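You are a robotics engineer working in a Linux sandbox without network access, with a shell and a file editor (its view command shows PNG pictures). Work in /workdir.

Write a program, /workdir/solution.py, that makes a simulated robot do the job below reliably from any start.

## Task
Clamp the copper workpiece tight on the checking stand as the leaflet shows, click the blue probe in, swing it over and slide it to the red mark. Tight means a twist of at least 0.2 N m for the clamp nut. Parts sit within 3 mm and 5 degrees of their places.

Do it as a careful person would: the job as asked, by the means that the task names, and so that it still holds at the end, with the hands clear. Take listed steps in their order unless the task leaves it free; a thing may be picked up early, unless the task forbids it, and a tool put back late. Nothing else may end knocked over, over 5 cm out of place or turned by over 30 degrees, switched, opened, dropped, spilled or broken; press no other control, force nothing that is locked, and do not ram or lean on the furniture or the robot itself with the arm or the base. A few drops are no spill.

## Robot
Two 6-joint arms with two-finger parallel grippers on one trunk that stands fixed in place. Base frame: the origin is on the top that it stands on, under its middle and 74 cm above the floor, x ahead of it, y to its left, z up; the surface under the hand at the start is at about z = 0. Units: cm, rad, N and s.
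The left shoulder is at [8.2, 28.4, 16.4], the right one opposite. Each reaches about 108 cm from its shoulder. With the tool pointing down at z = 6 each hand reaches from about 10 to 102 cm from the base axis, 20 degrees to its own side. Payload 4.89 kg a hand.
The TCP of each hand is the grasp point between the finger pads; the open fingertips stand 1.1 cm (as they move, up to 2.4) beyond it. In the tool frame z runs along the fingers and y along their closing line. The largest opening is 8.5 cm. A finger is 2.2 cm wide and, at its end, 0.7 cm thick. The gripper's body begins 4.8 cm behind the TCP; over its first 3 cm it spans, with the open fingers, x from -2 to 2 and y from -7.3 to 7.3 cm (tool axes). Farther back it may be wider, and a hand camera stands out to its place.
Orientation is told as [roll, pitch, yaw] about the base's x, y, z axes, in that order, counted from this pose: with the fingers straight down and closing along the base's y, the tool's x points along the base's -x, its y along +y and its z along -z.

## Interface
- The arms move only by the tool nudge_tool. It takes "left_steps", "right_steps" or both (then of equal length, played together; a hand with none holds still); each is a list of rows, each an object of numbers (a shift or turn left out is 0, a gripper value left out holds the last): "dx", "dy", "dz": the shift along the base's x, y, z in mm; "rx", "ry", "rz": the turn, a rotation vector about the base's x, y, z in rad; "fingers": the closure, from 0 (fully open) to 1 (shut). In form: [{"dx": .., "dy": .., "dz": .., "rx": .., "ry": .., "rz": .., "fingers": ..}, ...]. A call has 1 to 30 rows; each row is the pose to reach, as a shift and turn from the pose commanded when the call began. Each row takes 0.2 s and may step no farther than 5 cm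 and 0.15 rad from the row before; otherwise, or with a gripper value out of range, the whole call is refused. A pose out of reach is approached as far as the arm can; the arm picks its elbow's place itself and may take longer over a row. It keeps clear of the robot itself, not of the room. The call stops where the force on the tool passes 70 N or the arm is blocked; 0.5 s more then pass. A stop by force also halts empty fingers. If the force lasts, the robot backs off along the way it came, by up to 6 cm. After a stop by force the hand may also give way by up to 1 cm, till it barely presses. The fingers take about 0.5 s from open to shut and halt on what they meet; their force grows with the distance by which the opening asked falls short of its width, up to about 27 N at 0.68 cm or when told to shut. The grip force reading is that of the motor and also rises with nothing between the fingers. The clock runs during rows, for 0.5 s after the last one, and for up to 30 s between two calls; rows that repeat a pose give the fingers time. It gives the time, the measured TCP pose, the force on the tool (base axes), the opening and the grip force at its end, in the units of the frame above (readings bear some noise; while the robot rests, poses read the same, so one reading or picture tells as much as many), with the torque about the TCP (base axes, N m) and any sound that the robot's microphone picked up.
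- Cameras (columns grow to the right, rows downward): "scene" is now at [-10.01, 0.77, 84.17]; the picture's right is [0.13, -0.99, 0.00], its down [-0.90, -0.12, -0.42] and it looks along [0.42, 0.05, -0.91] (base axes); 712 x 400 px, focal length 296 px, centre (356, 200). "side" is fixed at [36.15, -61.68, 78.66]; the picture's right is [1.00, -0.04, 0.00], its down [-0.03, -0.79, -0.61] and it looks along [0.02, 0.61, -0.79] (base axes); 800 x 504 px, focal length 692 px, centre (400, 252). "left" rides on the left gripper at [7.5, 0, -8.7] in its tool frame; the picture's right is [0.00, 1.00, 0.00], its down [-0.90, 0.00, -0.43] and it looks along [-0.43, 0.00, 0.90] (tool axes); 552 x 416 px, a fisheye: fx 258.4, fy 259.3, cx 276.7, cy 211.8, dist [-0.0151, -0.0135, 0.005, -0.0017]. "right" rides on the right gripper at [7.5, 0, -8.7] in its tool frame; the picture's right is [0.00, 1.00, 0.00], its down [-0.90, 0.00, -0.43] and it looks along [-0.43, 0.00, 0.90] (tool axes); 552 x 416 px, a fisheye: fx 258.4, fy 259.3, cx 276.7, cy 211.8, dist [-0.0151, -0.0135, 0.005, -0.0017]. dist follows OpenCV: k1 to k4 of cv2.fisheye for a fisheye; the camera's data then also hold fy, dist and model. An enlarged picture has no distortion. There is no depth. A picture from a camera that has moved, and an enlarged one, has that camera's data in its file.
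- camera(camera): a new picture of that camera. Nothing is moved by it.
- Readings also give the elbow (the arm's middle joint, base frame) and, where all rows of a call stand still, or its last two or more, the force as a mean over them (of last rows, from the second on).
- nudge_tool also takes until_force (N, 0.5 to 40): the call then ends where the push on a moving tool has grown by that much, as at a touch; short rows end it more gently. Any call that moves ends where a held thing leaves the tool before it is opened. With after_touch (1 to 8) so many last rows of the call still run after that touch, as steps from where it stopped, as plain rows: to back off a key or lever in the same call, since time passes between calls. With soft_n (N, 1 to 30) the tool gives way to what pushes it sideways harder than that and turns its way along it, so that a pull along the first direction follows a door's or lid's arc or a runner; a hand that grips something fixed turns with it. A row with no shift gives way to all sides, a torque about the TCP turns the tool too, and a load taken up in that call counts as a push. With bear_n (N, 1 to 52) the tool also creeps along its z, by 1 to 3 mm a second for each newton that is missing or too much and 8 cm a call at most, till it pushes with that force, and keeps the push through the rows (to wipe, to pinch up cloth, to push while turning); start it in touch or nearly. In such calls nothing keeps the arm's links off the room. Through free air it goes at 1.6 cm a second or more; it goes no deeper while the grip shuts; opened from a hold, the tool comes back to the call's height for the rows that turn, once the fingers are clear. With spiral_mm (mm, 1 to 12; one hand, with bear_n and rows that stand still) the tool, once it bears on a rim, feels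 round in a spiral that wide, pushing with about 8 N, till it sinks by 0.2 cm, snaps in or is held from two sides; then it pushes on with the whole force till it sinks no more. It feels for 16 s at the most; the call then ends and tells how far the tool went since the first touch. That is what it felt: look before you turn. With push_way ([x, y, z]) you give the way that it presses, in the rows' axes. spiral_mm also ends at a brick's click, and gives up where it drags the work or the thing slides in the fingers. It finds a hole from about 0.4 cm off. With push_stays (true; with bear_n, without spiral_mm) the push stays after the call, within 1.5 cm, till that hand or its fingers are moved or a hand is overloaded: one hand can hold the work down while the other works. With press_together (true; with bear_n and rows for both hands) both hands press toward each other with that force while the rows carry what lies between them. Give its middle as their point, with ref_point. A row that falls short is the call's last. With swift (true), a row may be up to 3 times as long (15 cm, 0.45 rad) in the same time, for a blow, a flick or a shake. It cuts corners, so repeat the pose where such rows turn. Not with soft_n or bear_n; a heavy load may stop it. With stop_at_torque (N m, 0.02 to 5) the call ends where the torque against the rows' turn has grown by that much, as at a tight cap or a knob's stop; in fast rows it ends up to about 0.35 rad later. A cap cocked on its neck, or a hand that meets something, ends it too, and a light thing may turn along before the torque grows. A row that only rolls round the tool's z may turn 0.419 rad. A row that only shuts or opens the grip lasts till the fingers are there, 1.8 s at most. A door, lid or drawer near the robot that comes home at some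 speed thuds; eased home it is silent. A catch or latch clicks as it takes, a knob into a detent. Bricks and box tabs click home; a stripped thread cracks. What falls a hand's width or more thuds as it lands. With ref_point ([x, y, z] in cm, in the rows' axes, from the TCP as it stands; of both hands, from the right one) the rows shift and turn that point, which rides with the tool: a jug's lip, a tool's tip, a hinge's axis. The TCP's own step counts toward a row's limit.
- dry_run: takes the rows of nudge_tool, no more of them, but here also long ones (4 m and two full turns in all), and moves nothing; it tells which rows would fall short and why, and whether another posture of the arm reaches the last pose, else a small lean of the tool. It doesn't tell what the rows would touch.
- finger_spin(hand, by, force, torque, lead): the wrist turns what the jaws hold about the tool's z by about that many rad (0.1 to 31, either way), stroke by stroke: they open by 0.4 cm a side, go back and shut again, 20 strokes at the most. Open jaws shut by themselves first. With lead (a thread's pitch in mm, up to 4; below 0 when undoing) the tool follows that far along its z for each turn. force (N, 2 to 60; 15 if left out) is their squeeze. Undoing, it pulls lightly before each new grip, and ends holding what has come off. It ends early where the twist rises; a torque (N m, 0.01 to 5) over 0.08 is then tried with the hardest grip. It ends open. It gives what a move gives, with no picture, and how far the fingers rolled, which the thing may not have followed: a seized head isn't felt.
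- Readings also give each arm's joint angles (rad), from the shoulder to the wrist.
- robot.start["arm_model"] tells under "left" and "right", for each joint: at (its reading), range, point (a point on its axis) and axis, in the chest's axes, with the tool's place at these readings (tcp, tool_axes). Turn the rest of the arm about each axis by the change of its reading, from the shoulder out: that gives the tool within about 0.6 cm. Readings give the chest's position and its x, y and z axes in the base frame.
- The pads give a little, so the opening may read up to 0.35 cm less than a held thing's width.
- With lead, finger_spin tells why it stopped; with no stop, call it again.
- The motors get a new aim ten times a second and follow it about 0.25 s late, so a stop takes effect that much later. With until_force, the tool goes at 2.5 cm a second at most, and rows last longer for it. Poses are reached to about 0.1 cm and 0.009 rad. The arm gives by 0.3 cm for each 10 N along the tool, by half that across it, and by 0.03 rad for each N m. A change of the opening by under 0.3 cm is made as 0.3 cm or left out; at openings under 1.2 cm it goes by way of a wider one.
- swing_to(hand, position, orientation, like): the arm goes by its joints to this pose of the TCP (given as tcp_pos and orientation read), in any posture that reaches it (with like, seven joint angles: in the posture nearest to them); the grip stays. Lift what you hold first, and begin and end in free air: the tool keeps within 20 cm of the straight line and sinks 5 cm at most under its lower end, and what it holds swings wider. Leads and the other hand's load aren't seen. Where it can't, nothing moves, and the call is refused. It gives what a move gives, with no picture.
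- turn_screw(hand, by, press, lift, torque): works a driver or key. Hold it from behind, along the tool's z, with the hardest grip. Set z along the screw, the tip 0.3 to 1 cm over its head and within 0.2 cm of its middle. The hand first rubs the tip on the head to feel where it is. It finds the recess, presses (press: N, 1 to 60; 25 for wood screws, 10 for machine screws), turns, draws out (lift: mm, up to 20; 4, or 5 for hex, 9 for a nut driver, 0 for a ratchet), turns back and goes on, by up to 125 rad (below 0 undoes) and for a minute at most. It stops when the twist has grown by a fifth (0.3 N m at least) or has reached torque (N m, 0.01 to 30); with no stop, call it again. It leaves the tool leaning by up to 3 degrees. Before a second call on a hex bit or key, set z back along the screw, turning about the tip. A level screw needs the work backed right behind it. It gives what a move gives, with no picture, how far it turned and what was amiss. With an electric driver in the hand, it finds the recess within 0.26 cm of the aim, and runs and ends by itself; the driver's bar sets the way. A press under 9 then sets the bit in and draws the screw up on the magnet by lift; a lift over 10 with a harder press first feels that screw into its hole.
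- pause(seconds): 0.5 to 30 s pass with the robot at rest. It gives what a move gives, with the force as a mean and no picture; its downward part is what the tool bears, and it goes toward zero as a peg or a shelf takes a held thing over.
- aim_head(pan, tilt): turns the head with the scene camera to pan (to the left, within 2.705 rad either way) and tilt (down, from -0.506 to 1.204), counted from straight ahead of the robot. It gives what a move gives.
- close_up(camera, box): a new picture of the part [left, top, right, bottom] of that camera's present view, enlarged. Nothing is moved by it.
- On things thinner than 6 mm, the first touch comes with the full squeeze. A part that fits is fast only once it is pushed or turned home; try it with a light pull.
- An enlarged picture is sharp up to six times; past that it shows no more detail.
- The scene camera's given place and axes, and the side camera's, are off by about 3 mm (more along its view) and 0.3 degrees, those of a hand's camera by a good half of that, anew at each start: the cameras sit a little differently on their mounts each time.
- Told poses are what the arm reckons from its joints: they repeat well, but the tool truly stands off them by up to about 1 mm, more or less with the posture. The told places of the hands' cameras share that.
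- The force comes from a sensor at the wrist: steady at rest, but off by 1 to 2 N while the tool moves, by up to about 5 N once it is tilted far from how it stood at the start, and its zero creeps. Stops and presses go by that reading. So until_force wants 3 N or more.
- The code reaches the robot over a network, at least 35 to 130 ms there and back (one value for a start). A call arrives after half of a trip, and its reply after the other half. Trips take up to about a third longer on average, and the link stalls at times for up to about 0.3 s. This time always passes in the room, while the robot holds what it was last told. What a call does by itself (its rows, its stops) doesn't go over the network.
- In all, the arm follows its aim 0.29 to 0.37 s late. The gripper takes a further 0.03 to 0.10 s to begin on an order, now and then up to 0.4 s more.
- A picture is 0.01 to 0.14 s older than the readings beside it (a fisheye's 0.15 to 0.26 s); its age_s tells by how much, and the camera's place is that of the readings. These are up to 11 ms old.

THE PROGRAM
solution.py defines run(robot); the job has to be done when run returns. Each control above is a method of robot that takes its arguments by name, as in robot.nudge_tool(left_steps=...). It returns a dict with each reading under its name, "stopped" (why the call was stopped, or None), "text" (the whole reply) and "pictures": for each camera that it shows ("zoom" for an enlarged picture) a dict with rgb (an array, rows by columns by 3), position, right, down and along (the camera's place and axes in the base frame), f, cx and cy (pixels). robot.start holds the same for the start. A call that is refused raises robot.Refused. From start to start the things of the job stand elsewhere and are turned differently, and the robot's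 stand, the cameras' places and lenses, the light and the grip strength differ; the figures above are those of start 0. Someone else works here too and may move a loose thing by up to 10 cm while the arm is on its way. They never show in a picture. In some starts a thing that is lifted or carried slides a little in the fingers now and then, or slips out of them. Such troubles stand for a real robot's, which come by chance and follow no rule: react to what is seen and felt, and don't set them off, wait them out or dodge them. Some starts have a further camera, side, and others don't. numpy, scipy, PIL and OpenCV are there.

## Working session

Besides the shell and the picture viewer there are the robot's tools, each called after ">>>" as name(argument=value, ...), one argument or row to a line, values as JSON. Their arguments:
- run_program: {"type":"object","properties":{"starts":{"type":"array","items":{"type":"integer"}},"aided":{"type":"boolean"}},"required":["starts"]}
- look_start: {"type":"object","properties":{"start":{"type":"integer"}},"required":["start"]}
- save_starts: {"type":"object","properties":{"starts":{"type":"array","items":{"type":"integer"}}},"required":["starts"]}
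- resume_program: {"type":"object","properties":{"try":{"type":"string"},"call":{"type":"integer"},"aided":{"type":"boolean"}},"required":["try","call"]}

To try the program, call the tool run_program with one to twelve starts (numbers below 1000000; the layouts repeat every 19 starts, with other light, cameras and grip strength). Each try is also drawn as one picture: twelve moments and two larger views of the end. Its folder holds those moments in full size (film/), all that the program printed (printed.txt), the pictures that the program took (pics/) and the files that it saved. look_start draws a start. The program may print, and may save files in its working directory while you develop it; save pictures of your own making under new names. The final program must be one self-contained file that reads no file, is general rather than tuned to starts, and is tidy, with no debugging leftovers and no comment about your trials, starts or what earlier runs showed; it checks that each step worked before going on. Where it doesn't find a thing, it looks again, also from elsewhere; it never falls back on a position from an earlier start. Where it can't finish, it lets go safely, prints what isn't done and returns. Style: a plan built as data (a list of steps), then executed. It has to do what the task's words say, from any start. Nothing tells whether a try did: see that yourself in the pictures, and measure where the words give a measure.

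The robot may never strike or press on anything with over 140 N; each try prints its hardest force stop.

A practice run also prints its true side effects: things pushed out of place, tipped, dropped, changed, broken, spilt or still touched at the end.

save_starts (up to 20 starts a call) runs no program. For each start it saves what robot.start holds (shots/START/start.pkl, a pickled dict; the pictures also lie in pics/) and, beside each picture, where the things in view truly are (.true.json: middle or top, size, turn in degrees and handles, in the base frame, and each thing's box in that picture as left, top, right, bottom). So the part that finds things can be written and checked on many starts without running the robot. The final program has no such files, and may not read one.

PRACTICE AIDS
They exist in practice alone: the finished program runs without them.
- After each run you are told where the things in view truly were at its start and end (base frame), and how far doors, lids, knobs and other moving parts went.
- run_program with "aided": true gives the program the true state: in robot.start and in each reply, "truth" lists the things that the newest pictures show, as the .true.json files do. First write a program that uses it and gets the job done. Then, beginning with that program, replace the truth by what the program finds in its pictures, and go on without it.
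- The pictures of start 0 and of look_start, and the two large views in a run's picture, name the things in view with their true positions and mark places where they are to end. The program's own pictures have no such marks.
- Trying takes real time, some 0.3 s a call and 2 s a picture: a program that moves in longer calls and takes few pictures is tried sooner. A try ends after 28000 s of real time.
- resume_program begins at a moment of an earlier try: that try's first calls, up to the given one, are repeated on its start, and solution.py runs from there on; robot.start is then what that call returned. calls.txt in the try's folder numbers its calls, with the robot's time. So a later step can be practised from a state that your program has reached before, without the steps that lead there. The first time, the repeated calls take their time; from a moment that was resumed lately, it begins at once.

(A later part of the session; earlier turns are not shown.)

View /workdir/tmp/m.png

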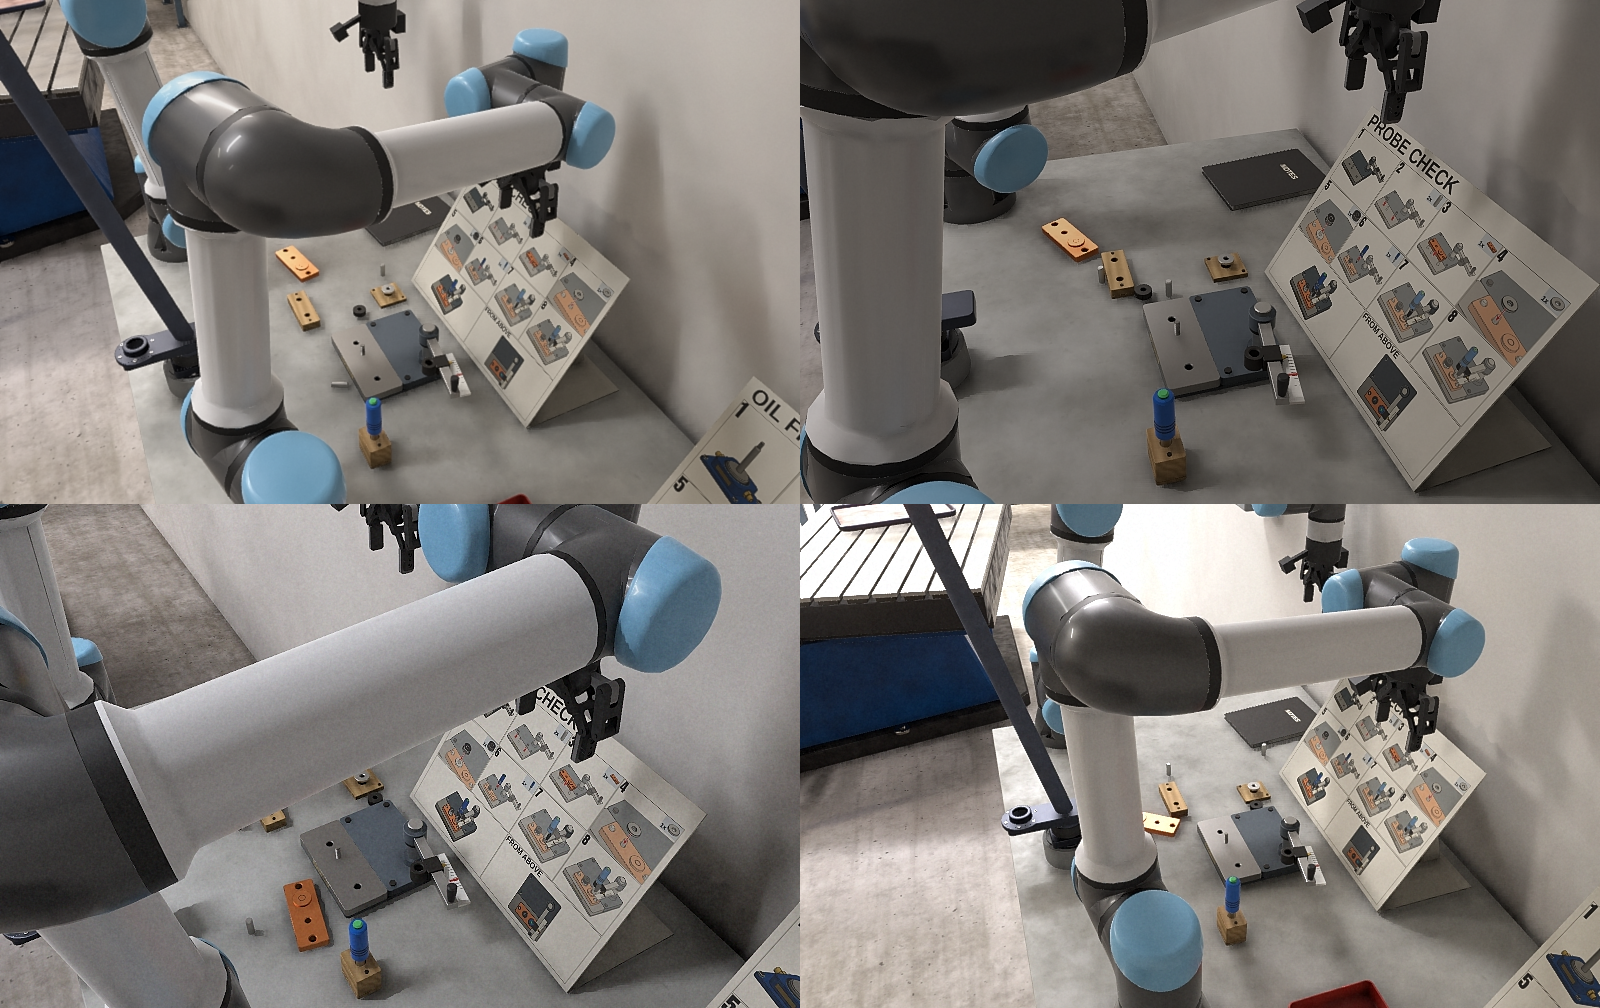

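```bash
cd /workdir && ls && ls src tmp runs && cat src/10_geometry.py src/20_vision.py
```

```text
pics
runs
shots
solution.py
src
start0
tmp
runs:
001_start0
003_start0
004_start0
005_start0
006_start0
007_start0
008_start0
009_start0
010_start0
011_start0
012_start0
013_start0
014_start0
015_start0
016_start0
017_start0
018_start0
019_start0
020_start0
021_start0
022_start1
022_start2
022_start3
022_start4
022_start5
022_start6
022_start7
022_start8
023_start0
024_start0
025_start0
026_start19
026_start25
027_start20
027_start21
027_start23
027_start26
027_start27
027_start28
027_start29
027_start30
027_start32
027_start34
027_start35
027_start37

src:
10_geometry.py
20_vision.py
30_things.py
40_search.py

tmp:
build.sh
calib.py
collect.py
dims.py
ds.py
e1.py
e10.py
e2.py
e3.py
e4.py
e5.py
e6.py
e7.py
e8.py
e9.py
g1.py
lib0.py
m.png
m2.png
mont.py
mounts.pkl
ov.py
ov0.png
ov1.png
ov2.png
ov3.png
t_parts.py
t_survey.py
tri.py
from dataclasses import dataclass

import cv2
import numpy as np
from scipy.optimize import least_squares
from scipy.spatial.transform import Rotation

UP = np.array([0.0, 0.0, 1.0])
QUARTER = np.pi / 2


# ---------------------------------------------------------------- geometry
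# A pose is [x, y, z, yaw, pitch]: cm in the base frame, a turn about the
# vertical, then a lean about the turned y axis (a hand's closing line).

def pose_of(position, yaw=0.0, pitch=0.0):
    return np.array([*position, yaw, pitch], float)


def axes_of(pose):
    """The rotation matrix of a pose, or of each in an array of poses."""
    pose = np.asarray(pose, float)
    cy, sy = np.cos(pose[..., 3]), np.sin(pose[..., 3])
    cp, sp = np.cos(pose[..., 4]), np.sin(pose[..., 4])
    cells = [cy * cp, -sy, cy * sp, sy * cp, cy, sy * sp, -sp, 0 * sp, cp]
    return np.stack(cells, -1).reshape(pose.shape[:-1] + (3, 3))


def point_on(pose, local):
    """Points given in a pose's own axes, in the base frame."""
    return pose[:3] + np.asarray(local, float) @ axes_of(pose).T


def shifted(pose, shift):
    return pose_of(pose[:3] + shift, *pose[3:])


def backed(pose, distance):
    """The pose drawn back along its own z axis."""
    return shifted(pose, distance * axes_of(pose)[:, 2])


def unit(vectors):
    return vectors / (np.linalg.norm(vectors, axis=-1, keepdims=True) + 1e-9)


def wrapped(angle, period=2 * np.pi):
    return (angle + period / 2) % period - period / 2


def grid(pose, **offsets):
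    """All poses made by adding these offsets (x, y, z, yaw, pitch) to one."""
    ranges = [offsets.get(k, [0.0]) for k in ("x", "y", "z", "yaw", "pitch")]
    return pose + np.stack(np.meshgrid(*ranges, indexing="ij"), -1).reshape(-1, 5)


def around(reach, step):
    count = int(round(reach / step))
    return np.arange(-count, count + 1) * step


# ------------------------------------------------------------------ vision
# A thing is found by laying its outline over the edges in a picture. An
# outline is an array of samples, each a point, the edge's direction there
# and a normal that has to face the camera for the edge to show.

def ring(radius, z, centre=(0, 0), facing=(0, 1), count=16):
    """A level circle; facing is its normal as (outward, upward)."""
    angle = (np.arange(count) + 0.5) * 2 * np.pi / count
    out = np.stack([np.cos(angle), np.sin(angle), 0 * angle], 1)
    return np.stack([radius * out + [*centre, z], np.cross(UP, out),
                     facing[0] * out + facing[1] * UP], 1)


def line(start, end, facing=(0, 0, 1), count=8):
    start, end = np.array(start, float), np.array(end, float)
    points = start + np.outer((np.arange(count) + 0.5) / count, end - start)
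    return np.stack(np.broadcast_arrays(points, unit(end - start), facing), 1)


def flanks(radius, low, high, count=8):
    """The two silhouette lines of a cylinder."""
    return np.vstack([line((0, y, low), (0, y, high), (1, 0, 0), count)
                      for y in (-radius, radius)])


def rectangle(x0, x1, y0, y1, z, corner=0.5, count=8):
    """A level rectangle without its rounded corners."""
    return np.vstack(
        [line((x, y0 + corner, z), (x, y1 - corner, z), count=count) for x in (x0, x1)]
        + [line((x0 + corner, y, z), (x1 - corner, y, z), count=count) for y in (y0, y1)])


class Outline:
    def __init__(self, *edges, turned=False):
        """A turned body looks alike from all round: its x axis faces the eye."""
        self.samples = np.vstack(edges)
        self.turned = turned

    def placed(self, poses, eye):
        """Points, directions and visibility for each of the poses."""
        axes = axes_of(poses)
        if self.turned:
            side = unit(np.cross(axes[..., 2], eye - poses[:, :3]))
            axes = np.stack([np.cross(side, axes[..., 2]), side, axes[..., 2]], -1)
        moved = self.samples.reshape(-1, 3) @ axes.transpose(0, 2, 1)
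        points = moved[:, 0::3] + poses[:, None, :3]
        shown = np.einsum("nmk,nmk->nm", moved[:, 2::3], eye - points) > 0
        return points, moved[:, 1::3], shown


class View:
    """An undistorted picture with its camera and its edges."""

    def __init__(self, picture, mount=np.zeros(6)):
        self.picture = picture
        self.rgb = np.asarray(picture["rgb"], np.float32)
        self.focal = picture["f"]
        self.centre = np.array([picture["cx"], picture["cy"]])
        self.fields = {}
        self.correct(mount)

    def correct(self, mount):
        """Allow for the shift and turn of the camera on its mount."""
        told = np.array([self.picture[k] for k in ("right", "down", "along")])
        self.eye = self.picture["position"] + mount[:3] @ told
        self.axes = Rotation.from_rotvec(mount[3:]).as_matrix() @ told

    def project(self, points):
        local = (points - self.eye) @ self.axes.T
        return self.centre + self.focal * local[..., :2] / np.maximum(local[..., 2:], 0.1)

    def on_level(self, pixels, z):
        """Where the rays through these pixels meet the level z."""
        rays = self.axes[2] + (pixels - self.centre) / self.focal @ self.axes[:2]
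        return self.eye + rays * (z - self.eye[2]) / rays[..., 2:]

    def pixels_per_cm(self, point):
        return self.focal / ((point - self.eye) @ self.axes[2])

    def sample(self, image, pixels):
        """The image's values at these pixels, zero outside it."""
        maps = pixels.reshape(-1, pixels.shape[-2], 2).astype(np.float32)
        values = cv2.remap(image, maps, None, cv2.INTER_LINEAR)
        return values.reshape(pixels.shape[:-1] + image.shape[2:])

    def colour(self, name):
        """A mask of one kind of colour, judged against the grey of the table."""
        rgb = cv2.blur(self.rgb, (3, 3)) + 1
        light = rgb.mean(2)
        tint = rgb / light[..., None]
        tint /= np.median(tint[np.ptp(tint, axis=2) < 0.3], axis=0)
        warm = tint[..., 0] - tint[..., 2]
        green = tint[..., 1] - (tint[..., 0] + tint[..., 2]) / 2
        light = light / np.median(light)
        lit = light > 0.25
        masks = {
            "copper": lambda: lit & (warm > 0.65) & (green < -0.03) & (green > -0.35),
            "wood": lambda: lit & (warm > 0.3) & (warm < 0.85) & (green > -0.02),
            "red": lambda: (warm > 0.6) & (green < -0.45),
            "yellow": lambda: lit & (warm > 0.7) & (green > 0.1),
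            "blue": lambda: warm < -0.85,
            "slate": lambda: lit & (warm < -0.1) & (warm > -0.42),
            "black": lambda: light < 0.52,
            "paper": lambda: light > 1.08,
            "steel": lambda: (light > 0.35) & (abs(warm) < 0.25),
        }
        return masks[name]().astype(np.float32)

    def edges(self, blur):
        """Per pixel, the edge's doubled direction; weak edges count fully."""
        blur = round(max(blur, 0.8), 1)
        if blur not in self.fields:
            mix = np.array([[1, 1, 1], [0.7, 0, -0.7], [-0.4, 0.8, -0.4]], np.float32)
            smooth = cv2.GaussianBlur(self.rgb @ mix.T / 3, (0, 0), blur)
            gy, gx = np.gradient(smooth, axis=(0, 1))
            energy = (gx * gx + gy * gy).sum(2)
            noise = 3 * np.median(energy) + (0.3 / blur) ** 2
            level = cv2.GaussianBlur(energy, (0, 0), 1.5 * blur) + 0.25 * energy + noise
            field = np.dstack([(gx * gx - gy * gy).sum(2), 2 * (gx * gy).sum(2)])
            self.fields[blur] = (field / level[..., None]).astype(np.float32)
        return self.fields[blur]

    def trace(self, outline, poses):
        """Pixels, normals in the picture and visibility of an outline."""
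        points, directions, shown = outline.placed(poses, self.eye)
        pixels = self.project(points)
        along = unit(self.project(points + 0.01 * directions) - pixels)
        return pixels, along[..., ::-1] * [1, -1], shown

    def agreement(self, pixels, normals, blur):
        field = self.sample(self.edges(blur), pixels)
        nx, ny = normals[..., 0], normals[..., 1]
        return field[..., 0] * (nx * nx - ny * ny) + field[..., 1] * 2 * nx * ny

    def score(self, outline, poses, grain):
        """How well each pose fits, about 0 to 1, for edges blurred by grain cm."""
        poses = np.atleast_2d(poses)
        blur = grain * self.pixels_per_cm(poses[:, :3].mean(0))
        scores = []
        for first in range(0, len(poses), 2000):
            pixels, normals, shown = self.trace(outline, poses[first:first + 2000])
            total = (self.agreement(pixels, normals, blur) * shown).sum(1)
            scores.append(total / np.maximum(shown.sum(1), 1))
        return np.concatenate(scores)

    def snap(self, outline, pose, grain):
        """For each sample of the outline, the nearest edge across it."""
        blur = max(grain * self.pixels_per_cm(pose[:3]), 0.8)
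        pixels, normals, shown = (a[0] for a in self.trace(outline, pose[None]))
        steps = np.linspace(-3, 3, 49)
        across = pixels[:, None] + normals[:, None] * steps[:, None] * blur
        profile = self.agreement(across, normals[:, None], blur)
        peak = (profile * np.exp(-steps ** 2 / 10)).argmax(1)
        near = np.maximum(profile, 0) ** 2 * (abs(steps - steps[peak, None]) < 1.1)
        offset = near @ steps / (near.sum(1) + 1e-6) * blur
        weight = np.clip(profile[np.arange(len(peak)), peak], 0, 1) * shown / blur
        return pixels + normals * offset[:, None], normals * weight[:, None]


def fit(sightings, start, spread, grains):
    """Adjust values till the outlines lie on their edges.

    sightings(values) lists (view, outline, pose); spread is how far each
    value may plausibly be off, zero for one that is known.
    """
    start, spread = np.array(start, float), np.array(spread, float)

    def misfit(free, targets):
        rests = [free]
        for (view, outline, pose), (edge, pull) in zip(sightings(start + free * spread), targets):
            pixels = view.project(outline.placed(pose[None], view.eye)[0][0])
            gap = 2 * ((pixels - edge) * pull).sum(1)
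            rests.append(np.sign(gap) * np.sqrt(np.log1p(gap ** 2)))
        return np.concatenate(rests)

    free = np.zeros(len(start))
    for grain in grains:
        targets = [view.snap(outline, pose, grain)
                   for view, outline, pose in sightings(start + free * spread)]
        free = least_squares(misfit, free, args=(targets,), method="lm", max_nfev=200).x
    return start + free * spread
```

```bash
cd /workdir && cat src/30_things.py src/40_search.py && cat tmp/build.sh tmp/ds.py tmp/t_parts.py
```

```text
# -------------------------------------------------------------- the things
# Shapes in cm, each in its own axes. Loose parts have their middle at zero.

SIDE, BEVEL = (1, 0), (1, 1)


@dataclass(eq=False)
class Part:
    name: str
    outline: Outline
    colour: str
    half: tuple         # half its length, width and height
    rests: tuple        # (height of its middle, pitch) in which it can rest
    tips: float         # the fingertips' level on it, from its middle


PIN = Part("pin", Outline(
    ring(0.38, 1.5, facing=BEVEL), ring(0.5, 1.33, facing=BEVEL), flanks(0.5, -1.3, 1.3),
    ring(0.5, -1.35, facing=SIDE, count=24), turned=True),
    "steel", (0.5, 0.5, 1.5), ((1.5, 0), (0.5, QUARTER)), tips=0.35)
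WORKPIECE = Part("workpiece", Outline(
    rectangle(-5.68, 5.68, -2.19, 2.19, 0.4), ring(0.63, 0.4, (4.8, 0)),
    ring(0.63, 0.4, (-4.8, 0)), ring(0.56, 0.4, (-1.6, 0)),
    ring(1.39, 0.8, (2.2, 0)), ring(0.5, 0.8, (2.2, 0))),
    "copper", (5.7, 2.2, 0.8), ((0.8, 0),), tips=-0.5)
WASHER = Part("washer", Outline(
    ring(1.28, 0.15, count=32), ring(0.46, 0.15), ring(1.3, -0.15, facing=SIDE), turned=True),
    "steel", (1.3, 1.3, 0.2), ((2.1, 0), (0.2, 0)), tips=-0.25)
NUT = Part("nut", Outline(
    ring(1.29, 0.75, count=24), ring(0.46, 0.75), flanks(1.29, -0.3, 0.7, 3),
    ring(1.29, -0.31, facing=SIDE, count=24), turned=True),
    "black", (1.3, 1.3, 0.75), ((0.75, 0), (1.3, QUARTER)), tips=-0.4)
PROBE = Part("probe", Outline(
    ring(0.63, 5.6), ring(1.15, 5.0, facing=BEVEL, count=24), flanks(1.15, -0.8, 4.5),
    ring(1.15, -0.9, facing=SIDE, count=24), turned=True),
    "blue", (1.15, 1.15, 6.0), ((6.6, 0), (1.15, QUARTER)), tips=2.9)

# The stand's zero is on the table, under the middle of its blue plate.
PLATE_TOP = 2.0
HOLES = ((-8.25, -5.3), (-8.25, 4.3))
STUD = (-8.25, 1.1)
PIVOT = (1.77, -4.92)
STAND = Outline(
    rectangle(-11.7, -4.77, -8.5, 8.46, PLATE_TOP, 0.8, 10),
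    rectangle(-4.77, 4.75, -8.5, 8.46, PLATE_TOP, 0.8, 10)[10:],
    *(ring(0.54, 1.92, hole) for hole in HOLES),
    *(ring(0.57, 2.22, bolt, count=12) for bolt in ((-3.48, -7.51), (-3.48, 7.23), (3.58, 7.23))),
    ring(1.1, 9.7, PIVOT), ring(0.34, 4.3, STUD, count=12))

# The swing arm's zero is under the pivot; swung home it has the stand's yaw.
KNOB = (-13.5, 0)
SOCKET = (-7.2, 2.2)
SOCKET_TOP = 8.8
SCALE_TOP = 8.0
SWING_ARM = Outline(
    ring(1.1, 9.7), ring(0.7, 11.2, KNOB), line((-5.2, -2.44, SCALE_TOP), (-14, -2.44, SCALE_TOP)),
    *(line((-2, y, 8.45), (-12.5, y, 8.45), count=12) for y in (-0.79, 0.79)))
SLIDE = Outline(ring(0.63, SOCKET_TOP, SOCKET), ring(1.19, SOCKET_TOP, SOCKET, count=24),
                rectangle(-8.45, -5.95, -1.1, 1.1, SOCKET_TOP, 0.2, 4)[:12])

# The leaflet's zero is the middle of its foot; it leans back from there.
LEAFLET_SIZE = (14.3, 21.0, 26.5)
LEAFLET = Outline(
    line((0, -21, 0), (0, 21, 0), count=40),
    *(line((0, y, 0), (0.6 * LEAFLET_SIZE[0], y, 0.6 * LEAFLET_SIZE[2]), count=16) for y in (-21, 21)))


# ------------------------------------------------------------------ search

AREA = np.array([[3.0, -38.0], [68.0, 44.0]])   # the table's part that is searched


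def seeds(view, colour, z, step, radius, area=AREA):
    """Places at the level z around which the picture mostly has that colour."""
    xs, ys = (np.arange(low, high, step) for low, high in area.T)
    places = np.stack(np.broadcast_arrays(xs[:, None], ys[None], z), -1)
    share = view.sample(view.colour(colour), view.project(places))
    share = cv2.blur(share, (max(1, int(2 * radius / step)),) * 2)
    return places[share > 0.6]


def best_apart(poses, scores, apart, count):
    """The best poses with their scores, none nearer to a better one than that."""
    found = []
    while len(poses) and len(found) < count:
        best = scores.argmax()
        found.append((scores[best], poses[best]))
        keep = np.linalg.norm(poses[:, :2] - poses[best, :2], axis=1) > apart
        poses, scores = poses[keep], scores[keep]
    return found


def with_yaws(places, yaws, pitch=0.0):
    poses = np.zeros((len(places), len(yaws), 5))
    poses[..., :3], poses[..., 3], poses[..., 4] = places[:, None], yaws, pitch
    return poses.reshape(-1, 5)


def polished(view, outline, pose, spread, grain):
    """The pose fitted ever more finely, with its score."""
    pose = fit(lambda p: [(view, outline, p)], pose, spread, (grain, 0.7 * grain, 0.5 * grain))
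    return view.score(outline, pose, 0.5 * grain)[0], pose


def find_fixture(view, outline, places, yaws, grain):
    """The best (score, pose) of a big thing standing on the table."""
    poses = with_yaws(places * [1, 1, 0], yaws)
    if not len(poses):
        return 0.0, None
    rough = best_apart(poses, view.score(outline, poses, grain), 1.0, 5)
    return max((polished(view, outline, pose, [1, 1, 0, 0.1, 0], grain) for _, pose in rough),
               key=lambda found: found[0])


cd /workdir; cat src/*.py > solution.py
import glob,json,cv2,numpy as np
def load(f):
    j=json.load(open(f[:-4]+'.json')); p={k:(np.array(v) if isinstance(v,list) else v) for k,v in j.items()}
    p['rgb']=cv2.imread(f)[...,::-1].copy(); p['file']=f; return p
def dataset():
    for d in sorted(glob.glob('/workdir/runs/02[67]_start*')):
        P=[load(f) for f in sorted(glob.glob(d+'/pics/*zoom.png'))]
        T=json.load(open(d+'/truth.json'))
        w=[t for t in T if t['name']=='clamp washer'][0]['centre']
        stand=np.array([w[0]-11.5,w[1]-16.0,0,0,0])
        hand=P[7:]
        cal=[i for i in range(len(hand)) if hand[i]['position'][2]>34]
        yield dict(dir=d,n=int(d.split('start')[1]),truth=T,stand=stand,over=P[0],tiles=P[1:7],
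           cal={'left':hand[cal[0]:cal[0]+4],'right':hand[cal[1]:cal[1]+4]},
           parts={'left':hand[cal[0]+4:cal[1]],'right':hand[cal[1]+5:]},swing=hand[cal[1]+4])
def draw(view,items,crop=None,scale=1):
    im=cv2.resize(view.picture['rgb'][...,::-1].copy(),None,fx=scale,fy=scale,interpolation=cv2.INTER_CUBIC)
    for o,p in items:
        px,n,s=(a[0] for a in view.trace(o,np.array(p,float)[None]))
        for q,m in zip(px[s],n[s]):
            q=(q+.5)*scale-.5; t=m[::-1]*[1,-1]*2
            cv2.line(im,tuple(int(v*16) for v in q-t),tuple(int(v*16) for v in q+t),(0,255,0),1,cv2.LINE_AA,4)
    return im
def rect(view,pose,x0,x1,y0,y1,z,res=.02,gridstep=1):
    import solution as S
    ys=np.arange(y1,y0,-res); xs=np.arange(x1,x0,-res)
    L=np.stack(np.broadcast_arrays(xs[:,None],ys[None],z),-1)
    im=view.sample(view.rgb,view.project(S.point_on(pose,L)))[...,::-1].clip(0,255).astype(np.uint8).copy()
    for x in np.arange(np.ceil(x0),x1,gridstep):
        r=int(round((x1-x)/res)); im[r:r+1,::6]=(0,255,255); cv2.putText(im,'%g'%x,(0,r),0,.4,(0,255,255))
    for y in np.arange(np.ceil(y0),y1,gridstep):
        c=int(round((y1-y)/res)); im[::6,c:c+1]=(0,255,255); cv2.putText(im,'%g'%y,(c,12),0,.4,(0,255,255))
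    return im
import sys; sys.path[:0]=['/workdir','/workdir/tmp']
from solution import *; from ds import *
import time
np.set_printoptions(suppress=True,linewidth=200,precision=2)
names={PIN:'locating pin',WORKPIECE:'copper test workpiece',WASHER:'clamp washer',NUT:'clamp nut',PROBE:'gauging probe'}
def cands(part,views,rest,free):
    z,pitch=rest; grain=.16 if part is WORKPIECE else .08; step=1.5*grain
    out=[]
    for w in views:
        P=seeds(w,part.colour,z,step,.8*min(part.half[:2]))
        if part.colour=='steel':
            e=np.linalg.norm(w.edges(grain*w.pixels_per_cm(P.mean(0))),axis=2)
            k=int(2*part.half[0]*w.pixels_per_cm(P.mean(0)))
            busy=w.sample(cv2.dilate((e>.55).astype(np.float32),np.ones((k+2,k+2))),w.project(P)[:,None].repeat(1,1))[:,0] if len(P)<32000 else np.concatenate([w.sample(cv2.dilate((e>.55).astype(np.float32),np.ones((k+2,k+2))),w.project(P[i:i+30000])[:,None])[:,0] for i in range(0,len(P),30000)])
            P=P[busy>0]
        P=P[free(P)]
        if not len(P): continue
        yaws=[0] if part.outline.turned and not pitch else around(np.pi if part is not PIN else QUARTER,1.3*step/max(part.half))
        G=with_yaws(P,yaws,pitch)
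        for sc,p in best_apart(G,w.score(part.outline,G,grain),1.5,4):
            p=fit(lambda v:[(w,part.outline,v)],p,[.1,.1,0,.05*(len(yaws)>1),0],(grain,grain))
            out.append((w.score(part.outline,p,grain)[0],p))
    if not out: return []
    return best_apart(np.array([p for _,p in out]),np.array([s for s,_ in out]),1.5,5)
for s in dataset():
    T={t['name']:t for t in s['truth']}
    L=pose_of([*T['probe leaflet']['centre'][:2],0],np.radians(T['probe leaflet']['yaw']+90)); L[:3]=point_on(L,[-9.65,0,0])
    def free(P):
        l=(P-L[:3])@axes_of(L); q=P-s['stand'][:3]
        return ~((l[:,0]>0)&(abs(l[:,1])<21+.35*l[:,0]))&~((q[:,0]>-3.5)&(q[:,0]<13)&(q[:,1]>-8)&(q[:,1]<9))
    V=[View(p) for p in s['tiles']]; O=[View(s['over'])]
    o='%d'%s['n']
    for part in ([PIN,WASHER,NUT,PROBE,WORKPIECE] if len(sys.argv)<2 else [PIN]):
        t0=time.time(); C=cands(part,V if part is not WORKPIECE else O,part.rests[0 if len(sys.argv)<2 else 1],free)
        tr=[np.array(t['centre']) for t in s['truth'] if t['name']==names[part]]
        o+=' | %s %.0fs '%(part.name[:3],time.time()-t0)+' '.join(('*' if min(np.linalg.norm(p[:2]-t[:2]) for t in tr)<1.2 else '')+'%.2f'%sc for sc,p in C[:5 if part is PIN else 2])
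    print(o)
```

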